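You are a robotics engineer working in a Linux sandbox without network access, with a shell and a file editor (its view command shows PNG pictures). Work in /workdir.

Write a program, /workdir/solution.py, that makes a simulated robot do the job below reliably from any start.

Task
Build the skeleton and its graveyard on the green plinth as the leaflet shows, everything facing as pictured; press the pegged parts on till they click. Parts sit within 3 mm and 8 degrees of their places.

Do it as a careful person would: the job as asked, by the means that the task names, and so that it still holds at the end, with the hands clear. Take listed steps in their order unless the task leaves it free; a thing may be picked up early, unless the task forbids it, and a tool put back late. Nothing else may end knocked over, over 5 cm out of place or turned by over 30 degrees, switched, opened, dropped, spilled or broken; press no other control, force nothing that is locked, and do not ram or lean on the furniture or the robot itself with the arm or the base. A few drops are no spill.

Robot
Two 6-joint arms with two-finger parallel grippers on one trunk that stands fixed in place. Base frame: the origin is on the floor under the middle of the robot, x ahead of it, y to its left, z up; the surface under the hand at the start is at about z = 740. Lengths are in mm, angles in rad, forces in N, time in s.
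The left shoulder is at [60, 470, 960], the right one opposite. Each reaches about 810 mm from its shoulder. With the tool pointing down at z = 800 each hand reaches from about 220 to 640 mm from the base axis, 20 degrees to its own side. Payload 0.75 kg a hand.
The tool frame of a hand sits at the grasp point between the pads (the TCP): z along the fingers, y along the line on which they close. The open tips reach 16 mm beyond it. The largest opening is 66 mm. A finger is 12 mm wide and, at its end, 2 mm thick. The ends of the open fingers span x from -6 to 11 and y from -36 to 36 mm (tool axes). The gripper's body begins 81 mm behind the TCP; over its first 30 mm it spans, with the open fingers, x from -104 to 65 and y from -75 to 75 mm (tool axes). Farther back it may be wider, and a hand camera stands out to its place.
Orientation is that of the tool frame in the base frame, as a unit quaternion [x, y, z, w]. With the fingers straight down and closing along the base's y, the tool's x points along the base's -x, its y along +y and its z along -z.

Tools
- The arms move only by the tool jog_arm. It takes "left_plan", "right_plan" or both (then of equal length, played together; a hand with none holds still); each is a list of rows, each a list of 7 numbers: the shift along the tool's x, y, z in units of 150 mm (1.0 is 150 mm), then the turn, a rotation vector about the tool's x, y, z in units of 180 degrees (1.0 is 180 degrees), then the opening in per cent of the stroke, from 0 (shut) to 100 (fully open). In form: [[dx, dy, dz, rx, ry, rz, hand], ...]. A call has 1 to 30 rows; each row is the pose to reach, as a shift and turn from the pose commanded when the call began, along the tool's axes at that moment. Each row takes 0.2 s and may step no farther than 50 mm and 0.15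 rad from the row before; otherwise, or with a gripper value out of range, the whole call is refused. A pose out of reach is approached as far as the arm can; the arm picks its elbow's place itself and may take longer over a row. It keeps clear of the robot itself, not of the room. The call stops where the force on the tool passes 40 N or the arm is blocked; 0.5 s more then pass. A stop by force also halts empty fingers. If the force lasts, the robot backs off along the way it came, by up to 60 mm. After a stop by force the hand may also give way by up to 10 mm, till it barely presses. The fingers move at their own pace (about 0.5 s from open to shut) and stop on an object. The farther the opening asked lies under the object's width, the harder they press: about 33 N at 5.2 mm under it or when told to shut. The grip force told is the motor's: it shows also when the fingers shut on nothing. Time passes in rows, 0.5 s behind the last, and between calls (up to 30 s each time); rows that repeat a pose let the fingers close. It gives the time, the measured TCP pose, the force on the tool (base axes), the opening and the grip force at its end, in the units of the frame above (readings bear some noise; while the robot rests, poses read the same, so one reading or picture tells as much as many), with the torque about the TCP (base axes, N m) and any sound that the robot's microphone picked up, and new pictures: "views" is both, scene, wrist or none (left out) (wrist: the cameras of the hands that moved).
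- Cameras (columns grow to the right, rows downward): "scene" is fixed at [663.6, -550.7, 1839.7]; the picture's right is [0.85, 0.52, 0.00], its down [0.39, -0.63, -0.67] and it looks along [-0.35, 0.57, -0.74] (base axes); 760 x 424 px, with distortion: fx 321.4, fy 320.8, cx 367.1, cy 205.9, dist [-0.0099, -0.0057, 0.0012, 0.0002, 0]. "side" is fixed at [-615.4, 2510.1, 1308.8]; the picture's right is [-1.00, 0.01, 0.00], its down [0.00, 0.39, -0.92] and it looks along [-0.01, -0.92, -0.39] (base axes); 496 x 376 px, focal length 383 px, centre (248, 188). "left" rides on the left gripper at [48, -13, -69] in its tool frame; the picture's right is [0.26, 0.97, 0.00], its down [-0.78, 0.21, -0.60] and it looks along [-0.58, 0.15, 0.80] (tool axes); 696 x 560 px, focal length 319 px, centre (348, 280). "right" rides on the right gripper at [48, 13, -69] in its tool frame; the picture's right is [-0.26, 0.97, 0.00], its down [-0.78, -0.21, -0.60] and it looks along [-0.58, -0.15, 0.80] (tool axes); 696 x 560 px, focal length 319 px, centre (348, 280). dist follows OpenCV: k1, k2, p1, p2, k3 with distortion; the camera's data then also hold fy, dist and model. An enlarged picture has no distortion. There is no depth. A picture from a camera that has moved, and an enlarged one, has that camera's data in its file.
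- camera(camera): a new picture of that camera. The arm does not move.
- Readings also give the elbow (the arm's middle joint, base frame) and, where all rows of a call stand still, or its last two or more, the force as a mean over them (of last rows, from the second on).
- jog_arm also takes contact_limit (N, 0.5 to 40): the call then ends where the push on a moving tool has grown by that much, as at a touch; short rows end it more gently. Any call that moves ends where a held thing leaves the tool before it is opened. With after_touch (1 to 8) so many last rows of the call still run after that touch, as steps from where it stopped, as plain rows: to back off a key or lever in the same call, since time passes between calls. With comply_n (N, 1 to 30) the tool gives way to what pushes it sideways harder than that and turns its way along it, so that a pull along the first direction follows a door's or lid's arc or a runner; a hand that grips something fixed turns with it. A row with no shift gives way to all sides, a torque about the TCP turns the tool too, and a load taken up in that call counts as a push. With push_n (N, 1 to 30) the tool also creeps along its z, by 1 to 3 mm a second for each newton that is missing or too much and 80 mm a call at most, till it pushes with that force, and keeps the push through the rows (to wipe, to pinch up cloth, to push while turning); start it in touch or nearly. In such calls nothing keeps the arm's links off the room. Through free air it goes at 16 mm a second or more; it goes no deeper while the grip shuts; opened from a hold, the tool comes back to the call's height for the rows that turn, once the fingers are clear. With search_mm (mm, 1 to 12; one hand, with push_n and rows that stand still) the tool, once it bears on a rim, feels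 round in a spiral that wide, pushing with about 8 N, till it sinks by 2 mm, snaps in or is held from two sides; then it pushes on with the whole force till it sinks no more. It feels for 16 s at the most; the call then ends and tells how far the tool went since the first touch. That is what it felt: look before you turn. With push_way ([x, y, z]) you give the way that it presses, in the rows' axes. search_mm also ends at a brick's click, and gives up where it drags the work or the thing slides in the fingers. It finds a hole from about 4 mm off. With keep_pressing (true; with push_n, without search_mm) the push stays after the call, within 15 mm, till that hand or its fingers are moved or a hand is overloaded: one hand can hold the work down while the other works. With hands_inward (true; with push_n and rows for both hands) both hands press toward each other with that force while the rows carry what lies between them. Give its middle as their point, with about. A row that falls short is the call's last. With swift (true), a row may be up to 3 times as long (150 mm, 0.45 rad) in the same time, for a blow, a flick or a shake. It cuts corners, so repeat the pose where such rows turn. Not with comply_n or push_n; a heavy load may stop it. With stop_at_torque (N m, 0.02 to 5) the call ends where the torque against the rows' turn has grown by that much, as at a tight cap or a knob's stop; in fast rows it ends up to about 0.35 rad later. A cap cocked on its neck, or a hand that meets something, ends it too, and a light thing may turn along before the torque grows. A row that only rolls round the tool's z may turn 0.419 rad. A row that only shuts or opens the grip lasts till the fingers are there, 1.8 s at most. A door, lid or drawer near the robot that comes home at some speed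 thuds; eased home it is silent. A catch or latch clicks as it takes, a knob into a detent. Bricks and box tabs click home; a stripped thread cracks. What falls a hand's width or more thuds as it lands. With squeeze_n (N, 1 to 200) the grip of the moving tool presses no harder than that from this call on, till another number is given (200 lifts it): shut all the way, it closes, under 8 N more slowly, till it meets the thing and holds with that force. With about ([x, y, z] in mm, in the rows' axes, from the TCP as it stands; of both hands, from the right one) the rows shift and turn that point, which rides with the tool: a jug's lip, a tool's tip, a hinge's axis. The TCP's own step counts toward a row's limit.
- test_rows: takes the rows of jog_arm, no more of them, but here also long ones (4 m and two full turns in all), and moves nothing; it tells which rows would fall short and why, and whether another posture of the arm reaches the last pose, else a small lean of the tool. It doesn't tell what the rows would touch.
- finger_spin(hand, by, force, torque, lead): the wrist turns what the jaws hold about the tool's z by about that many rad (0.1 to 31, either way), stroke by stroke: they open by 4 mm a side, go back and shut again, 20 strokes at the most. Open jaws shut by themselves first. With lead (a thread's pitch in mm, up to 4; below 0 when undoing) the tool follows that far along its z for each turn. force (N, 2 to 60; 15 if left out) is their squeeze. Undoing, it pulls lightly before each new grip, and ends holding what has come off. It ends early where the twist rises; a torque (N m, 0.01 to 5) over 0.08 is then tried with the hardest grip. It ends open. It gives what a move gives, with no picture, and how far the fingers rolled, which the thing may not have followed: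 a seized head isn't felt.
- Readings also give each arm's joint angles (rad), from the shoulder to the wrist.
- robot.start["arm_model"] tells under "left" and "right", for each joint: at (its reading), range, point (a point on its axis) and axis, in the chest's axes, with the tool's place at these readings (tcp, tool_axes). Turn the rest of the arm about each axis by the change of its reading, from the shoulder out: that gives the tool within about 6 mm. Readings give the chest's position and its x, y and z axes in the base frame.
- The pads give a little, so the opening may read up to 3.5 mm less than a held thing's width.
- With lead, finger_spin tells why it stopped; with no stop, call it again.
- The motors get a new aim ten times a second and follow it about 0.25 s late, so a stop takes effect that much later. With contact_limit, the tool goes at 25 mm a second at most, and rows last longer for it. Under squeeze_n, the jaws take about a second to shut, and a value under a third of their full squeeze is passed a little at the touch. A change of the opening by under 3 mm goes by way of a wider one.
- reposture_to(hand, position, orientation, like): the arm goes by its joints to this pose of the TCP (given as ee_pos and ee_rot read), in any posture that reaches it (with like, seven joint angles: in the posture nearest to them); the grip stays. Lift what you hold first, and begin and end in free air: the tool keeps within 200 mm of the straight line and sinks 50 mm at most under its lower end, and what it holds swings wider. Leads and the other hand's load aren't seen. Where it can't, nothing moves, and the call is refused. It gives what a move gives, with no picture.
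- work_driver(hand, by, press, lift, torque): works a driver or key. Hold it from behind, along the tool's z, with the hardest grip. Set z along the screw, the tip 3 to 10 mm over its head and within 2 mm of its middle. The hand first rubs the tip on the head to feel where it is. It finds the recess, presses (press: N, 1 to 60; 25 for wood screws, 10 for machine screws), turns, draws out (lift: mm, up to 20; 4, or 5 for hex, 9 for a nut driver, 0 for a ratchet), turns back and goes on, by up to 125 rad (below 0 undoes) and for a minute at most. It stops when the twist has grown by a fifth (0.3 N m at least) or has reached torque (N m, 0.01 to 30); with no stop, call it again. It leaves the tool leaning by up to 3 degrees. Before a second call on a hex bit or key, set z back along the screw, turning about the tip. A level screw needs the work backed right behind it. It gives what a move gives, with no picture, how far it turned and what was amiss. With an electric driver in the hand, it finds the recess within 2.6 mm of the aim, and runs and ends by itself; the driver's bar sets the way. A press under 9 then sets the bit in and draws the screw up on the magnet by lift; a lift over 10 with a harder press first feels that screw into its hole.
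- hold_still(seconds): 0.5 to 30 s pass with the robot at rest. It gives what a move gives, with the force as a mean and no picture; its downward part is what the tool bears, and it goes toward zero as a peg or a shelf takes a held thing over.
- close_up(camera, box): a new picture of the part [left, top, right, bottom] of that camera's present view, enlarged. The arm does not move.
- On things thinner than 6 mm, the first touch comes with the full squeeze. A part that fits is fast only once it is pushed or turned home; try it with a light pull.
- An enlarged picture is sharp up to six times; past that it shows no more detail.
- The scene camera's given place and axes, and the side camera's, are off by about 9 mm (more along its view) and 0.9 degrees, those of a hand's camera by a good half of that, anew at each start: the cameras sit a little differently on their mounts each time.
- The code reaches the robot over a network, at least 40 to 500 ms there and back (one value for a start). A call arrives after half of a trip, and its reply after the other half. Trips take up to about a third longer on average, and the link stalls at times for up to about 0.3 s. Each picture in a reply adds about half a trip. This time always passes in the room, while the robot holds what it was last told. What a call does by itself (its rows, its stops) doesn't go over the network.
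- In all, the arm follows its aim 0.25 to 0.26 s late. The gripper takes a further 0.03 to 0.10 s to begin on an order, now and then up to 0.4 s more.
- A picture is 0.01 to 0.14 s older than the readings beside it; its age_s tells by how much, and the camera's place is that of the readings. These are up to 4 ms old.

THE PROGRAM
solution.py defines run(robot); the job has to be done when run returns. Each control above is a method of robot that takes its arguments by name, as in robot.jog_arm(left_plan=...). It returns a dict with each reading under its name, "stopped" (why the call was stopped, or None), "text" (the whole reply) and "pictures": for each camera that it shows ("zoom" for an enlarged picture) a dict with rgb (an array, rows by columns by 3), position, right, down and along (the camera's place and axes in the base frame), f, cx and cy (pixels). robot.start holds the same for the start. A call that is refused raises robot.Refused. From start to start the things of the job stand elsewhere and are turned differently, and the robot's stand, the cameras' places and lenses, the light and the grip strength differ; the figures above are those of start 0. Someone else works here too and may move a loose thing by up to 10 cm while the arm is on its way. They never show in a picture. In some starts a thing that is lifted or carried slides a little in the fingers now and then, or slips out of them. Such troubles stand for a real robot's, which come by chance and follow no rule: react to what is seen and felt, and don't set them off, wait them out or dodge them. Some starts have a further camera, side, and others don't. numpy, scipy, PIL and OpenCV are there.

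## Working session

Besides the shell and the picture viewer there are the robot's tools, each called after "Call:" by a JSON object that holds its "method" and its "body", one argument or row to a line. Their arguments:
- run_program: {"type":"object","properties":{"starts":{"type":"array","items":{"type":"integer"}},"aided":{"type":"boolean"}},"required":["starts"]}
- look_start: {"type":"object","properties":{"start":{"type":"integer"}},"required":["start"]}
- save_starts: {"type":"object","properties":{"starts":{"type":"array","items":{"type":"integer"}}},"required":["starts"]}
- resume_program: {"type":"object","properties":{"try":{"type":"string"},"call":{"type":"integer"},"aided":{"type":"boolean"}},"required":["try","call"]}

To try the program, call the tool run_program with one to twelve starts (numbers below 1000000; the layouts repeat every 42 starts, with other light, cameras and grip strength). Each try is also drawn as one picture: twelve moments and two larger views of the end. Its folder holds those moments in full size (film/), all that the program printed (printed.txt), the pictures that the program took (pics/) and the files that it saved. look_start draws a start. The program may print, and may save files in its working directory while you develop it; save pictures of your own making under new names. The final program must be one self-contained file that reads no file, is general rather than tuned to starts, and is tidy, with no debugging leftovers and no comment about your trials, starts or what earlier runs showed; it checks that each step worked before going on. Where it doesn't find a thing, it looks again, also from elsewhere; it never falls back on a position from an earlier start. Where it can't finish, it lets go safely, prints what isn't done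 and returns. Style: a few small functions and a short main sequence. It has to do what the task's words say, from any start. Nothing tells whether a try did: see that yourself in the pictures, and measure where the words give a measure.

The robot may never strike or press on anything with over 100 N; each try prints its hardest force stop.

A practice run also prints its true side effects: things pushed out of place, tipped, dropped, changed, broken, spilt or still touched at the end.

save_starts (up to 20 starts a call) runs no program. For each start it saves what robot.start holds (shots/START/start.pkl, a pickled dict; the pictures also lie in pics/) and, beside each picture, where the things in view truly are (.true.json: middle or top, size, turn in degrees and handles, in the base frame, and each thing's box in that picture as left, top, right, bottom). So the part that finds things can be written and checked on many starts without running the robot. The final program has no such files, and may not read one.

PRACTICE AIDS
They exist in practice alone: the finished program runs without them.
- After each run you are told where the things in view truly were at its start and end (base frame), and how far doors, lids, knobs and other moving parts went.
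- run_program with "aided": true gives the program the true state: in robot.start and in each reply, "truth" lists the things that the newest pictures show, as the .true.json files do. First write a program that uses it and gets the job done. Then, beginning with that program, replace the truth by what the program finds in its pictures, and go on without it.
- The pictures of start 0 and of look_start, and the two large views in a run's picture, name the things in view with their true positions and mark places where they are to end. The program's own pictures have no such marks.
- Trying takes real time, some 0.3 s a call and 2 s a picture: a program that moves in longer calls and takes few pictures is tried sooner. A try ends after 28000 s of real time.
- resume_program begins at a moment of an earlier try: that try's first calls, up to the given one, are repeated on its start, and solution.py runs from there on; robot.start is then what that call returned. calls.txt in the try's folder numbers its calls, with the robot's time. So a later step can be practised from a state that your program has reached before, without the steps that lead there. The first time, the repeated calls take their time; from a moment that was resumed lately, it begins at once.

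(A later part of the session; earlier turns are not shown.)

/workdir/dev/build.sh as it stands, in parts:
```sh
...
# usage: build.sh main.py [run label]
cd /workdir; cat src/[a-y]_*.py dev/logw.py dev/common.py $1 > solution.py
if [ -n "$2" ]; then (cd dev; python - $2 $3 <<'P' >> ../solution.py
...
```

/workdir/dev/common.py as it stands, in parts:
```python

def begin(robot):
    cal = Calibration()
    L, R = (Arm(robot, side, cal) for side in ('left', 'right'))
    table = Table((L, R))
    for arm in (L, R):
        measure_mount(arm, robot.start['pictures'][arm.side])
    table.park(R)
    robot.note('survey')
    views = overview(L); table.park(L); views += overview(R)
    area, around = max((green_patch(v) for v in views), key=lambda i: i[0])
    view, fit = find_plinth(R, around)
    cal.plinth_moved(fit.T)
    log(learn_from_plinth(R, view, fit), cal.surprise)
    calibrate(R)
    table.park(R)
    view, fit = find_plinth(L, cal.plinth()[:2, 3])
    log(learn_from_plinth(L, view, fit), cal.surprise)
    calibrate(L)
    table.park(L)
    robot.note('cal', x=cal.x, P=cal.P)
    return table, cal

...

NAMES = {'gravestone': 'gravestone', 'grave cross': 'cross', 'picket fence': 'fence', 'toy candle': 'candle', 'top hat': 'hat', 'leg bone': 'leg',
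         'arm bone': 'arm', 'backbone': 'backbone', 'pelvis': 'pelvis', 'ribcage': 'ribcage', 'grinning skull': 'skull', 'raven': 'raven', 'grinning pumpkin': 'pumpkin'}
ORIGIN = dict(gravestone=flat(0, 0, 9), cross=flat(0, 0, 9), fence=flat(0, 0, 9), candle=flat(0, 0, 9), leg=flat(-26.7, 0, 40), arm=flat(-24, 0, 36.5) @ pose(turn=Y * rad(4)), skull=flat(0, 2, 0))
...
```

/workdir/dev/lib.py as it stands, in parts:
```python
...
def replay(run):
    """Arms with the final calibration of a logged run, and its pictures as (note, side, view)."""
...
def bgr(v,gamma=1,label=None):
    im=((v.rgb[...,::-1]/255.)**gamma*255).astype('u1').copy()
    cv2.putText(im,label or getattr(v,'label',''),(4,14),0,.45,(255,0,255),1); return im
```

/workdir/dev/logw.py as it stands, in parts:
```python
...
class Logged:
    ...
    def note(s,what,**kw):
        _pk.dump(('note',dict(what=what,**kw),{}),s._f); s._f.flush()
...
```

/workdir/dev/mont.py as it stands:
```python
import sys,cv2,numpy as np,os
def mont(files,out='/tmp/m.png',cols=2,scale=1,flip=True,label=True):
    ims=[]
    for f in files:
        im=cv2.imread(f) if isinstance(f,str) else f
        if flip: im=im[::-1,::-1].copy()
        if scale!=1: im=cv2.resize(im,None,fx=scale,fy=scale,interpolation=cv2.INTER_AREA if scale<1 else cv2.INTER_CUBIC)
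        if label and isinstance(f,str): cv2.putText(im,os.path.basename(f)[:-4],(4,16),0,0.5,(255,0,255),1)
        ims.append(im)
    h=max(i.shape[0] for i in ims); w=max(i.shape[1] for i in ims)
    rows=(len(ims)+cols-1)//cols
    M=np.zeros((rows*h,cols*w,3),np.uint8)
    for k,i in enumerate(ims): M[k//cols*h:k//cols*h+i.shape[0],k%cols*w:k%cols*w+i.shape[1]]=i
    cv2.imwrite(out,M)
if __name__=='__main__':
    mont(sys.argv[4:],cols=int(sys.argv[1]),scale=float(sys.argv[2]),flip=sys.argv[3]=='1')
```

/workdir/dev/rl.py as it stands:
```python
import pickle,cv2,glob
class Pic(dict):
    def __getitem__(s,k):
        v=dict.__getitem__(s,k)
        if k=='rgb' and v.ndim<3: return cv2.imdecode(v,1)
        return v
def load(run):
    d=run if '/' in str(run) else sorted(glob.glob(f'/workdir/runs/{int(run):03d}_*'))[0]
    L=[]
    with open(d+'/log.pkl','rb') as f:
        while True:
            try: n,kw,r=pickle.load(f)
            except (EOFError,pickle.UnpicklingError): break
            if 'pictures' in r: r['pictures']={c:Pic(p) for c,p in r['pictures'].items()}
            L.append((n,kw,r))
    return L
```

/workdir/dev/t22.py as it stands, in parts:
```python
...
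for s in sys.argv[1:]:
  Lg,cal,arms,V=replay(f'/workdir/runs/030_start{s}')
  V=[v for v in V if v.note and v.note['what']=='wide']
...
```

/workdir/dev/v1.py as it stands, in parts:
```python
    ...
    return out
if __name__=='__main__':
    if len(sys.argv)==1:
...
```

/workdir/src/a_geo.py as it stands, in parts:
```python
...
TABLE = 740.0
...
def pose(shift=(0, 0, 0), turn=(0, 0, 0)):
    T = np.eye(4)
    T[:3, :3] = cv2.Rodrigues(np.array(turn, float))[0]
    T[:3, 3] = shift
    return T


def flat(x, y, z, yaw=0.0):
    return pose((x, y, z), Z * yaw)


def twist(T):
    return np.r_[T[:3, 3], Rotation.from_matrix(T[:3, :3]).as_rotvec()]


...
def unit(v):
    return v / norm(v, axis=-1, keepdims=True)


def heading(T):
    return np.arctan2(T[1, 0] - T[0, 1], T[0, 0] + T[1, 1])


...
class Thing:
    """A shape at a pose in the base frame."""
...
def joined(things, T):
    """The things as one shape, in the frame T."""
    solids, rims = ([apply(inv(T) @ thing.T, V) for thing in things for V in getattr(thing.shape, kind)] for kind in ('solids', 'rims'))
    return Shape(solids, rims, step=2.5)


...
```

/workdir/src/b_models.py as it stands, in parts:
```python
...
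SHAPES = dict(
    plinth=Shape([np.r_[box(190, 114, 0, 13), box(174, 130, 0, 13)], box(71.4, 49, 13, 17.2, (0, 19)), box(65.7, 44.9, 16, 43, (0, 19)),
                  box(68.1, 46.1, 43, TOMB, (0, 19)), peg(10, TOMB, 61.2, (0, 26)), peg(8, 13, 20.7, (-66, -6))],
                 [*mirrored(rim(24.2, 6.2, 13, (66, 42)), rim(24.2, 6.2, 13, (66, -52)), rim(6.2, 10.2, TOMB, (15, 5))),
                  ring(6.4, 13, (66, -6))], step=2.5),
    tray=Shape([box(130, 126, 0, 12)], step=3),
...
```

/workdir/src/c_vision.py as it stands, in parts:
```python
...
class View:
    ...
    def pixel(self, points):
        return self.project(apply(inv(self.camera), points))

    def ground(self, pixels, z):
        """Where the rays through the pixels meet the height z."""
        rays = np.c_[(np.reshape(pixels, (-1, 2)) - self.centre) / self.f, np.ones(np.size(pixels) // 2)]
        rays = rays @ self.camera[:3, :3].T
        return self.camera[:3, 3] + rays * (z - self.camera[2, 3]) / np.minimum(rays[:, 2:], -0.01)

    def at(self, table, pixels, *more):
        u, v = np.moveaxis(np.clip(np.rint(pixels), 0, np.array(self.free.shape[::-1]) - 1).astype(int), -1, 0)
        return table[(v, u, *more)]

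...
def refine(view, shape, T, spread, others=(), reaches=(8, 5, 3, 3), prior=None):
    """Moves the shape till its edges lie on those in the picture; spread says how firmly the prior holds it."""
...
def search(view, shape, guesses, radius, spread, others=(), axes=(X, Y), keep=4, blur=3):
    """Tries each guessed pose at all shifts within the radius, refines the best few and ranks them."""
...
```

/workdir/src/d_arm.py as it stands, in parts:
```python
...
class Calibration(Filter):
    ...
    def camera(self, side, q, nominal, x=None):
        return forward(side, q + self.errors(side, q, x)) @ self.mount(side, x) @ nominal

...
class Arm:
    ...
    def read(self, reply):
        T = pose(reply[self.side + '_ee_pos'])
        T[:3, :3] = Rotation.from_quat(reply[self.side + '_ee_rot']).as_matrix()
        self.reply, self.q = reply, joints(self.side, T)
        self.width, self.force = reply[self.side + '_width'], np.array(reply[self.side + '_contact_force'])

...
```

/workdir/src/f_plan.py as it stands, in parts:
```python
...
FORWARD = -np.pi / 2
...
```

View /tmp/m.png

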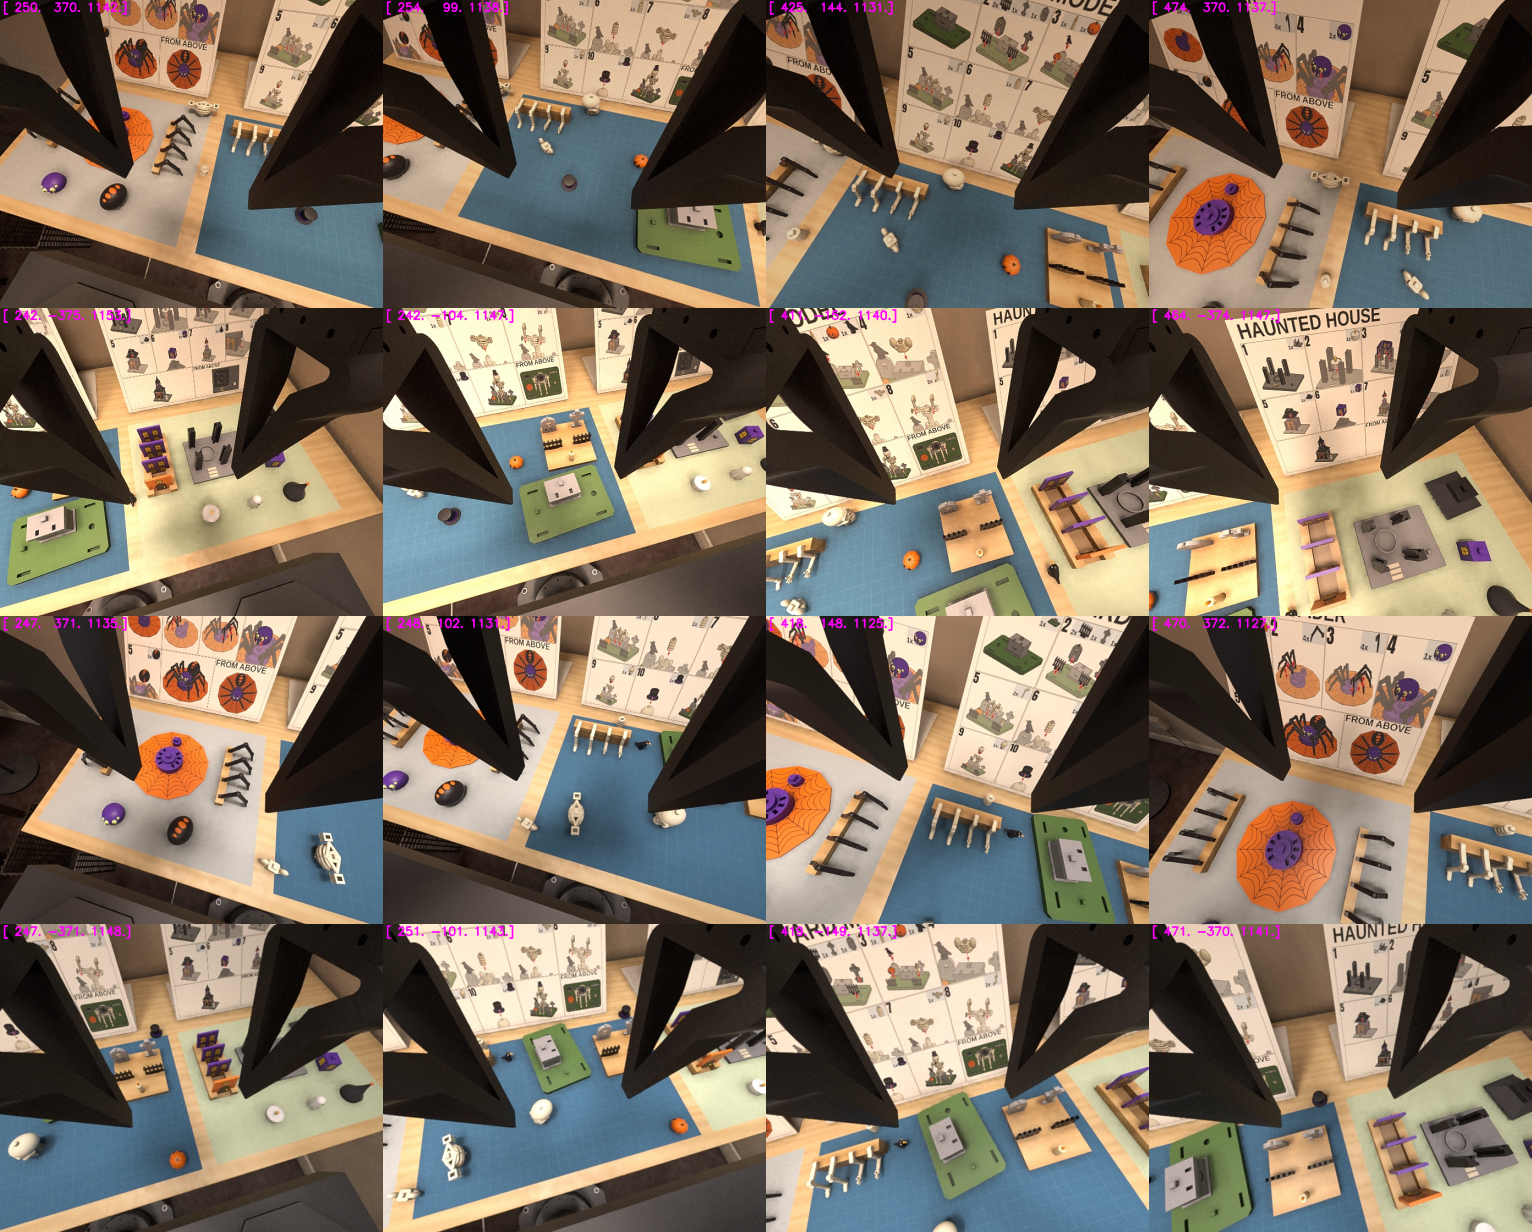

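```bash
cd /workdir/dev; cat > t23.py <<'E'
from lib import *
import time
exec(open('common.py').read().split('def begin')[0])
def find_mat(views):
    points=[]
    for view in views:
        r,g,b=np.moveaxis(cv2.GaussianBlur(view.image,(0,0),1.5),2,0)
        blue=cv2.morphologyEx(np.uint8((b>1.08*r)&(g>1.05*r)&(b>0.3)&(view.free>0)),cv2.MORPH_OPEN,np.ones((7,7)))
        P=view.ground(np.argwhere(blue)[::7,::-1],TABLE)
        points.append(P[norm(P-view.camera[:3,3],axis=1)<600,:2])
    cells,n=np.unique((np.concatenate(points)//5),axis=0,return_counts=True)
    return np.percentile(cells[n>2]*5+2.5,[0.5,99.5],axis=0)
def sights(view):
    dx,dy=(cv2.Sobel(view.image,-1,i,1-i,scale=1/8) for i in (1,0))
    free=cv2.erode(view.free,np.ones((5,5)))[...,None]
    w=free/np.sqrt((dx*dx+dy*dy).sum(2,keepdims=True)+0.03**2)
    dx,dy=dx*w,dy*w
    xx,xy,yy=(cv2.GaussianBlur(a.sum(2),(0,0),9) for a in (dx*dx,dx*dy,dy*dy))
    c=(xx+yy)/2-np.hypot((xx-yy)/2,xy)
    peaks=np.argwhere((c==cv2.dilate(c,np.ones((21,21))))&(c>0.015)&(view.free>0))
    return view.ground(peaks[:,::-1],TABLE+18),c[tuple(peaks.T)],c
def truth(Lg):
    out={}
    for n,kw,r in Lg:
        if 'truth' in r:
            t=r['truth']; t=t['things'] if isinstance(t,dict) else t
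            for x in t: out[x['name'],tuple(x['centre'][:2])]=x
    return list(out.values())
if __name__=='__main__':
  ims=[]
  for s in (5,12,24,35,7,26):
    Lg,cal,arms,V=replay(f'/workdir/runs/030_start{s}')
    V=[v for v in V if v.note and v.note['what']=='wide']
    th=truth(Lg); stone=[t for t in th if t['name']=='gravestone'][0]['centre'][:2]
    mat=find_mat(V); print(s,(mat-stone).ravel())
    S=[sights(v) for v in V]
    for t in th:
        if t['name'] in('grinning pumpkin','raven','pelvis','backbone','ribcage','grinning skull','top hat'):
            row=[]
            for v,(P,c,_) in zip(V,S):
                p=np.array(t['centre']); px=v.pixel(p); ang=np.degrees(np.arccos(unit(v.camera[:3,3]-p)[2]))
                if ang<40 and v.at(v.free,px):
                    d=norm(P[:,:2]-p[:2],axis=1); k=d.argmin(); row.append(f'{ang:.0f}:{d[k]:.0f}mm/{c[k]*100:.1f}')
            print('  ',t['name'][-7:],*row)
    if s in(35,7):
      for v,(P,c,C) in zip(V,S):
        im=bgr(v,1,' ')
        for p,k in zip(P,c):
            if (p[:2]>mat[0]-[40,110]).all() and (p[:2]<mat[1]+[60,110]).all() and unit(v.camera[:3,3]-p)[2]>.77: cv2.circle(im,tuple(np.int32(v.pixel(p))),int(3+k*100),(0,255,0),2)
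        ims.append(cv2.resize(im[::-1,::-1],None,fx=.55,fy=.55,interpolation=cv2.INTER_AREA))
  mont(ims,cols=4,flip=False)
E
rm -f /tmp/m.png; python t23.py
```

```text
5 [-293.5 -132.5   66.5  462.5]
   pumpkin 23:8mm/31.0 34:8mm/26.1
   raven 18:14mm/17.1
   pelvis 29:5mm/21.4 18:1mm/17.5 9:14mm/23.0 37:6mm/18.8
   ackbone 34:1mm/20.6 33:8mm/23.7 6:2mm/14.9
   ribcage 22:24mm/29.9 26:23mm/33.3 12:30mm/32.1
   g skull 24:30mm/16.2 32:27mm/16.0
   top hat 16:15mm/19.4 15:17mm/22.6
12 [-293.5 -127.5   66.5  462.5]
   pumpkin 20:3mm/26.2 29:2mm/22.9 21:2mm/27.2
   raven 32:12mm/23.8 32:10mm/25.3 10:1mm/18.8
   pelvis 28:3mm/16.5 6:12mm/17.7 28:12mm/26.5 40:6mm/19.5
   ackbone 23:3mm/15.1
   ribcage 32:28mm/24.7 34:19mm/25.2 17:22mm/32.4 17:24mm/30.6
   g skull 30:11mm/22.5 12:13mm/12.0 23:16mm/10.5
24 [-293.5 -127.5   66.5  467.5]
   pumpkin 23:12mm/30.6
   raven 20:13mm/16.6 10:9mm/18.1
   pelvis 37:6mm/24.3 4:19mm/21.2 24:11mm/20.3
   ackbone 34:10mm/21.7 18:2mm/16.7 8:7mm/21.0 35:2mm/17.4
   ribcage 38:27mm/19.8 18:30mm/26.0 31:27mm/29.8
   g skull 17:4mm/14.9 25:18mm/9.1
   top hat 5:7mm/14.8 33:18mm/23.1
35 [-293.5 -132.5   66.5  462.5]
   pumpkin 32:7mm/25.2 23:6mm/28.0 32:6mm/29.0 21:12mm/30.4
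   raven 17:14mm/23.4
   pelvis 30:7mm/20.6 12:8mm/23.1 21:8mm/20.1
   ackbone 22:2mm/16.7 32:10mm/19.9 10:6mm/24.2
   ribcage 18:26mm/24.8
   g skull 25:26mm/16.5 35:17mm/9.9
   top hat 33:9mm/15.6 18:9mm/18.4 9:12mm/13.5 35:6mm/16.4
7 [-293.5 -127.5   66.5  462.5]
   pumpkin 4:5mm/29.2 33:6mm/27.9
   raven 40:18mm/19.5 27:14mm/16.4 39:9mm/21.8 28:8mm/19.8
   pelvis 23:7mm/20.8 17:10mm/27.2 39:26mm/29.2
   ackbone 28:1mm/18.3 37:65mm/29.6
   ribcage 35:29mm/22.2 12:23mm/27.3 32:20mm/27.3
   g skull 30:17mm/16.3 18:16mm/16.2
   top hat 21:11mm/21.4
26 [-308.5  -127.5    49.72  462.5 ]
   pumpkin 15:8mm/28.4 39:18mm/25.4 34:8mm/25.6 17:17mm/19.1
   raven 24:22mm/18.7 37:14mm/22.0 6:22mm/17.6
   pelvis 34:5mm/24.0 3:2mm/16.5 27:8mm/21.6
   ackbone 9:16mm/24.2
   ribcage 18:18mm/26.5 22:18mm/25.0
   g skull 40:20mm/18.4 25:16mm/13.6 19:15mm/15.6
```

View /tmp/m.png

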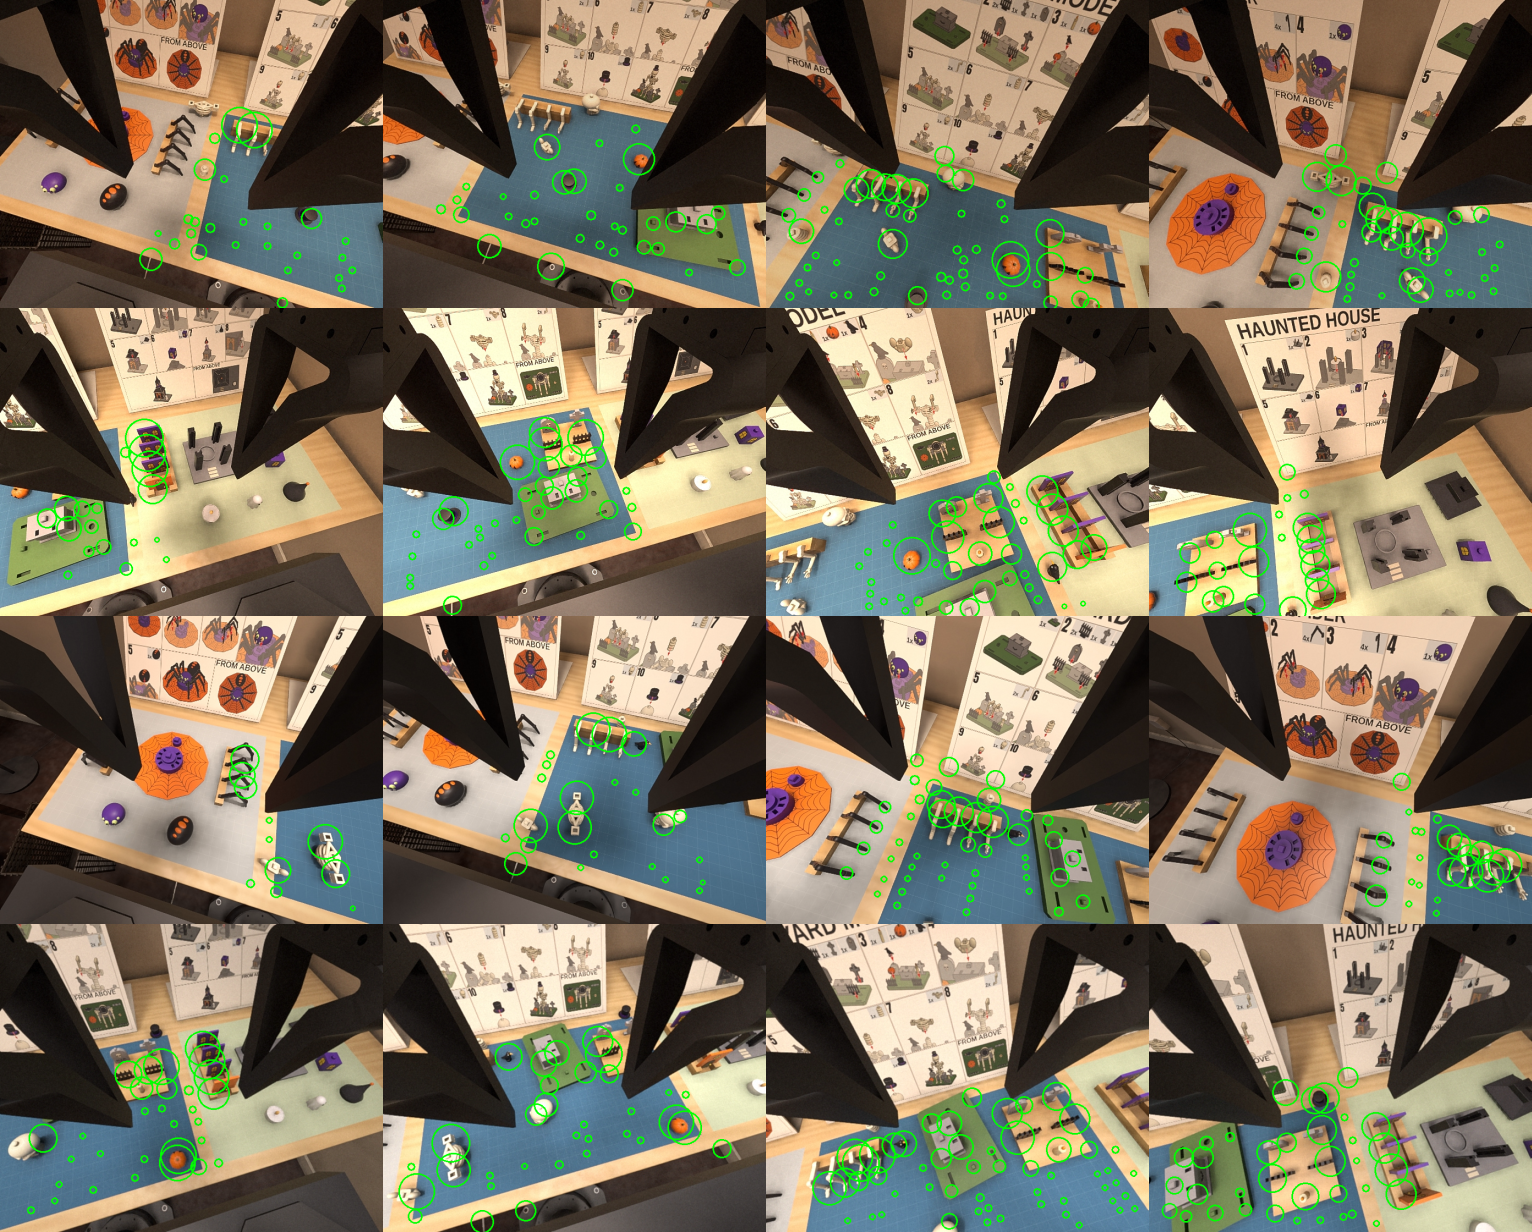

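```bash
cd /workdir/dev; cat > t24.py <<'E'
from t23 import *
def build(name,members):
    return joined([Thing(SHAPES[name],np.eye(4))]+[Thing(SHAPES[n],T) for n,T in members],np.eye(4))
H=dict(tray=[('gravestone',flat(50,38,12,FORWARD)),('cross',flat(50,-38,12,FORWARD)),('fence',flat(-5,38,12,FORWARD)),('fence',flat(-5,-38,12,FORWARD)),('candle',flat(-48,0,12))],
 rack=[('arm',flat(-8,-57,40.7,np.pi)@pose(turn=Y*rad(4))),('arm',flat(-8,-19,40.7,np.pi)@pose(turn=Y*rad(4))),('leg',flat(-8,19,40,np.pi)),('leg',flat(-8,57,40,np.pi))])
S={n:build(n,m) for n,m in H.items()}
rel={}
for s in (5,12,24,35,7,26):
    Lg,cal,arms,V=replay(f'/workdir/runs/030_start{s}')
    V=[v for v in V if v.note and v.note['what']=='wide']
    th=truth(Lg); stone=np.array([t for t in th if t['name']=='gravestone'][0]['centre'][:2])
    for n,off in (('tray',[-50,-38]),('rack',[13,372])):
        row=[]
        for v in V:
            t=time.time()
            c=v.ground(v.centre+[0,-.4*v.f],TABLE)[0]
            F=search(v,S[n],[flat(*c,a) for a in rad(np.arange(0,360,5))],200,(6,6,4,.02,.02,.1),keep=6,blur=4)
            f=F[0]; ok=norm(f.T[:2,3]-stone-off)<25 and abs(heading(f.T))<.2
            row.append(f"{'*' if ok else ''}{f.score:.2f}/{f.evidence:.0f}")
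            if ok and f.score>.5:
                th_=[Thing(SHAPES[n],f.T)]+[Thing(SHAPES[m],f.T@T) for m,T in H[n]]
                fs=[refine(v,a.shape,a.T,(2,2,.7,.01,.02,.02),[b for b in th_ if b is not a],(4,3,3,2)) for a in th_]
                rel.setdefault(n,[]).append([twist(inv(fs[0].T)@g.T)[:3] for g in fs[1:]])
        print(s,n,*row,'%.1fs'%(time.time()-t))
for n in rel: print(n,np.median(rel[n],0))
E
python t24.py
```

```text
5 tray 0.36/135 0.33/63 0.49/434 0.40/240 0.44/291 *0.72/1039 *0.74/916 0.49/486 3.3s
5 rack 0.39/92 0.44/166 *0.69/390 *0.73/463 0.41/131 0.44/135 0.46/166 0.44/123 3.7s
12 tray 0.37/157 0.27/-65 0.36/130 0.41/213 0.41/242 0.32/54 *0.67/745 *0.69/871 3.0s
12 rack 0.43/162 0.37/95 *0.80/492 0.49/191 0.35/61 0.35/53 0.38/79 0.39/95 3.4s
24 tray 0.38/195 0.34/94 0.49/434 0.39/203 *0.72/1007 0.36/140 0.50/456 *0.71/792 3.2s
24 rack 0.41/104 0.35/52 *0.69/459 0.49/185 0.40/115 0.36/62 *0.63/389 0.51/191 3.5s
35 tray 0.36/161 0.39/193 0.50/460 0.41/193 0.42/256 0.43/322 *0.73/913 0.51/412 3.1s
35 rack 0.37/74 0.40/109 *0.67/372 *0.72/461 0.44/144 0.45/141 0.48/162 0.42/120 3.4s
7 tray 0.43/338 0.32/34 0.42/269 0.42/230 *0.69/945 0.45/343 *0.69/940 *0.78/1055 3.5s
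7 rack 0.42/140 0.38/71 *0.83/527 0.47/163 0.43/151 0.41/136 0.45/146 0.46/165 3.6s
26 tray 0.40/214 0.41/241 0.38/181 0.44/308 0.41/243 *0.40/159 *0.72/809 *0.73/893 3.3s
26 rack 0.41/120 *0.86/536 *0.82/536 0.42/141 0.43/146 0.35/62 0.43/168 0.41/117 3.4s
tray [[ 50.02  38.18  12.07]
 [ 50.   -38.04  12.09]
 [ -5.61  38.12  12.07]
 [ -5.54 -38.13  12.15]
 [-48.33   0.06  12.17]]
rack [[ -7.41 -57.32  40.86]
 [ -7.52 -19.21  40.85]
 [ -7.9   18.89  40.13]
 [ -7.86  57.05  40.12]]
```

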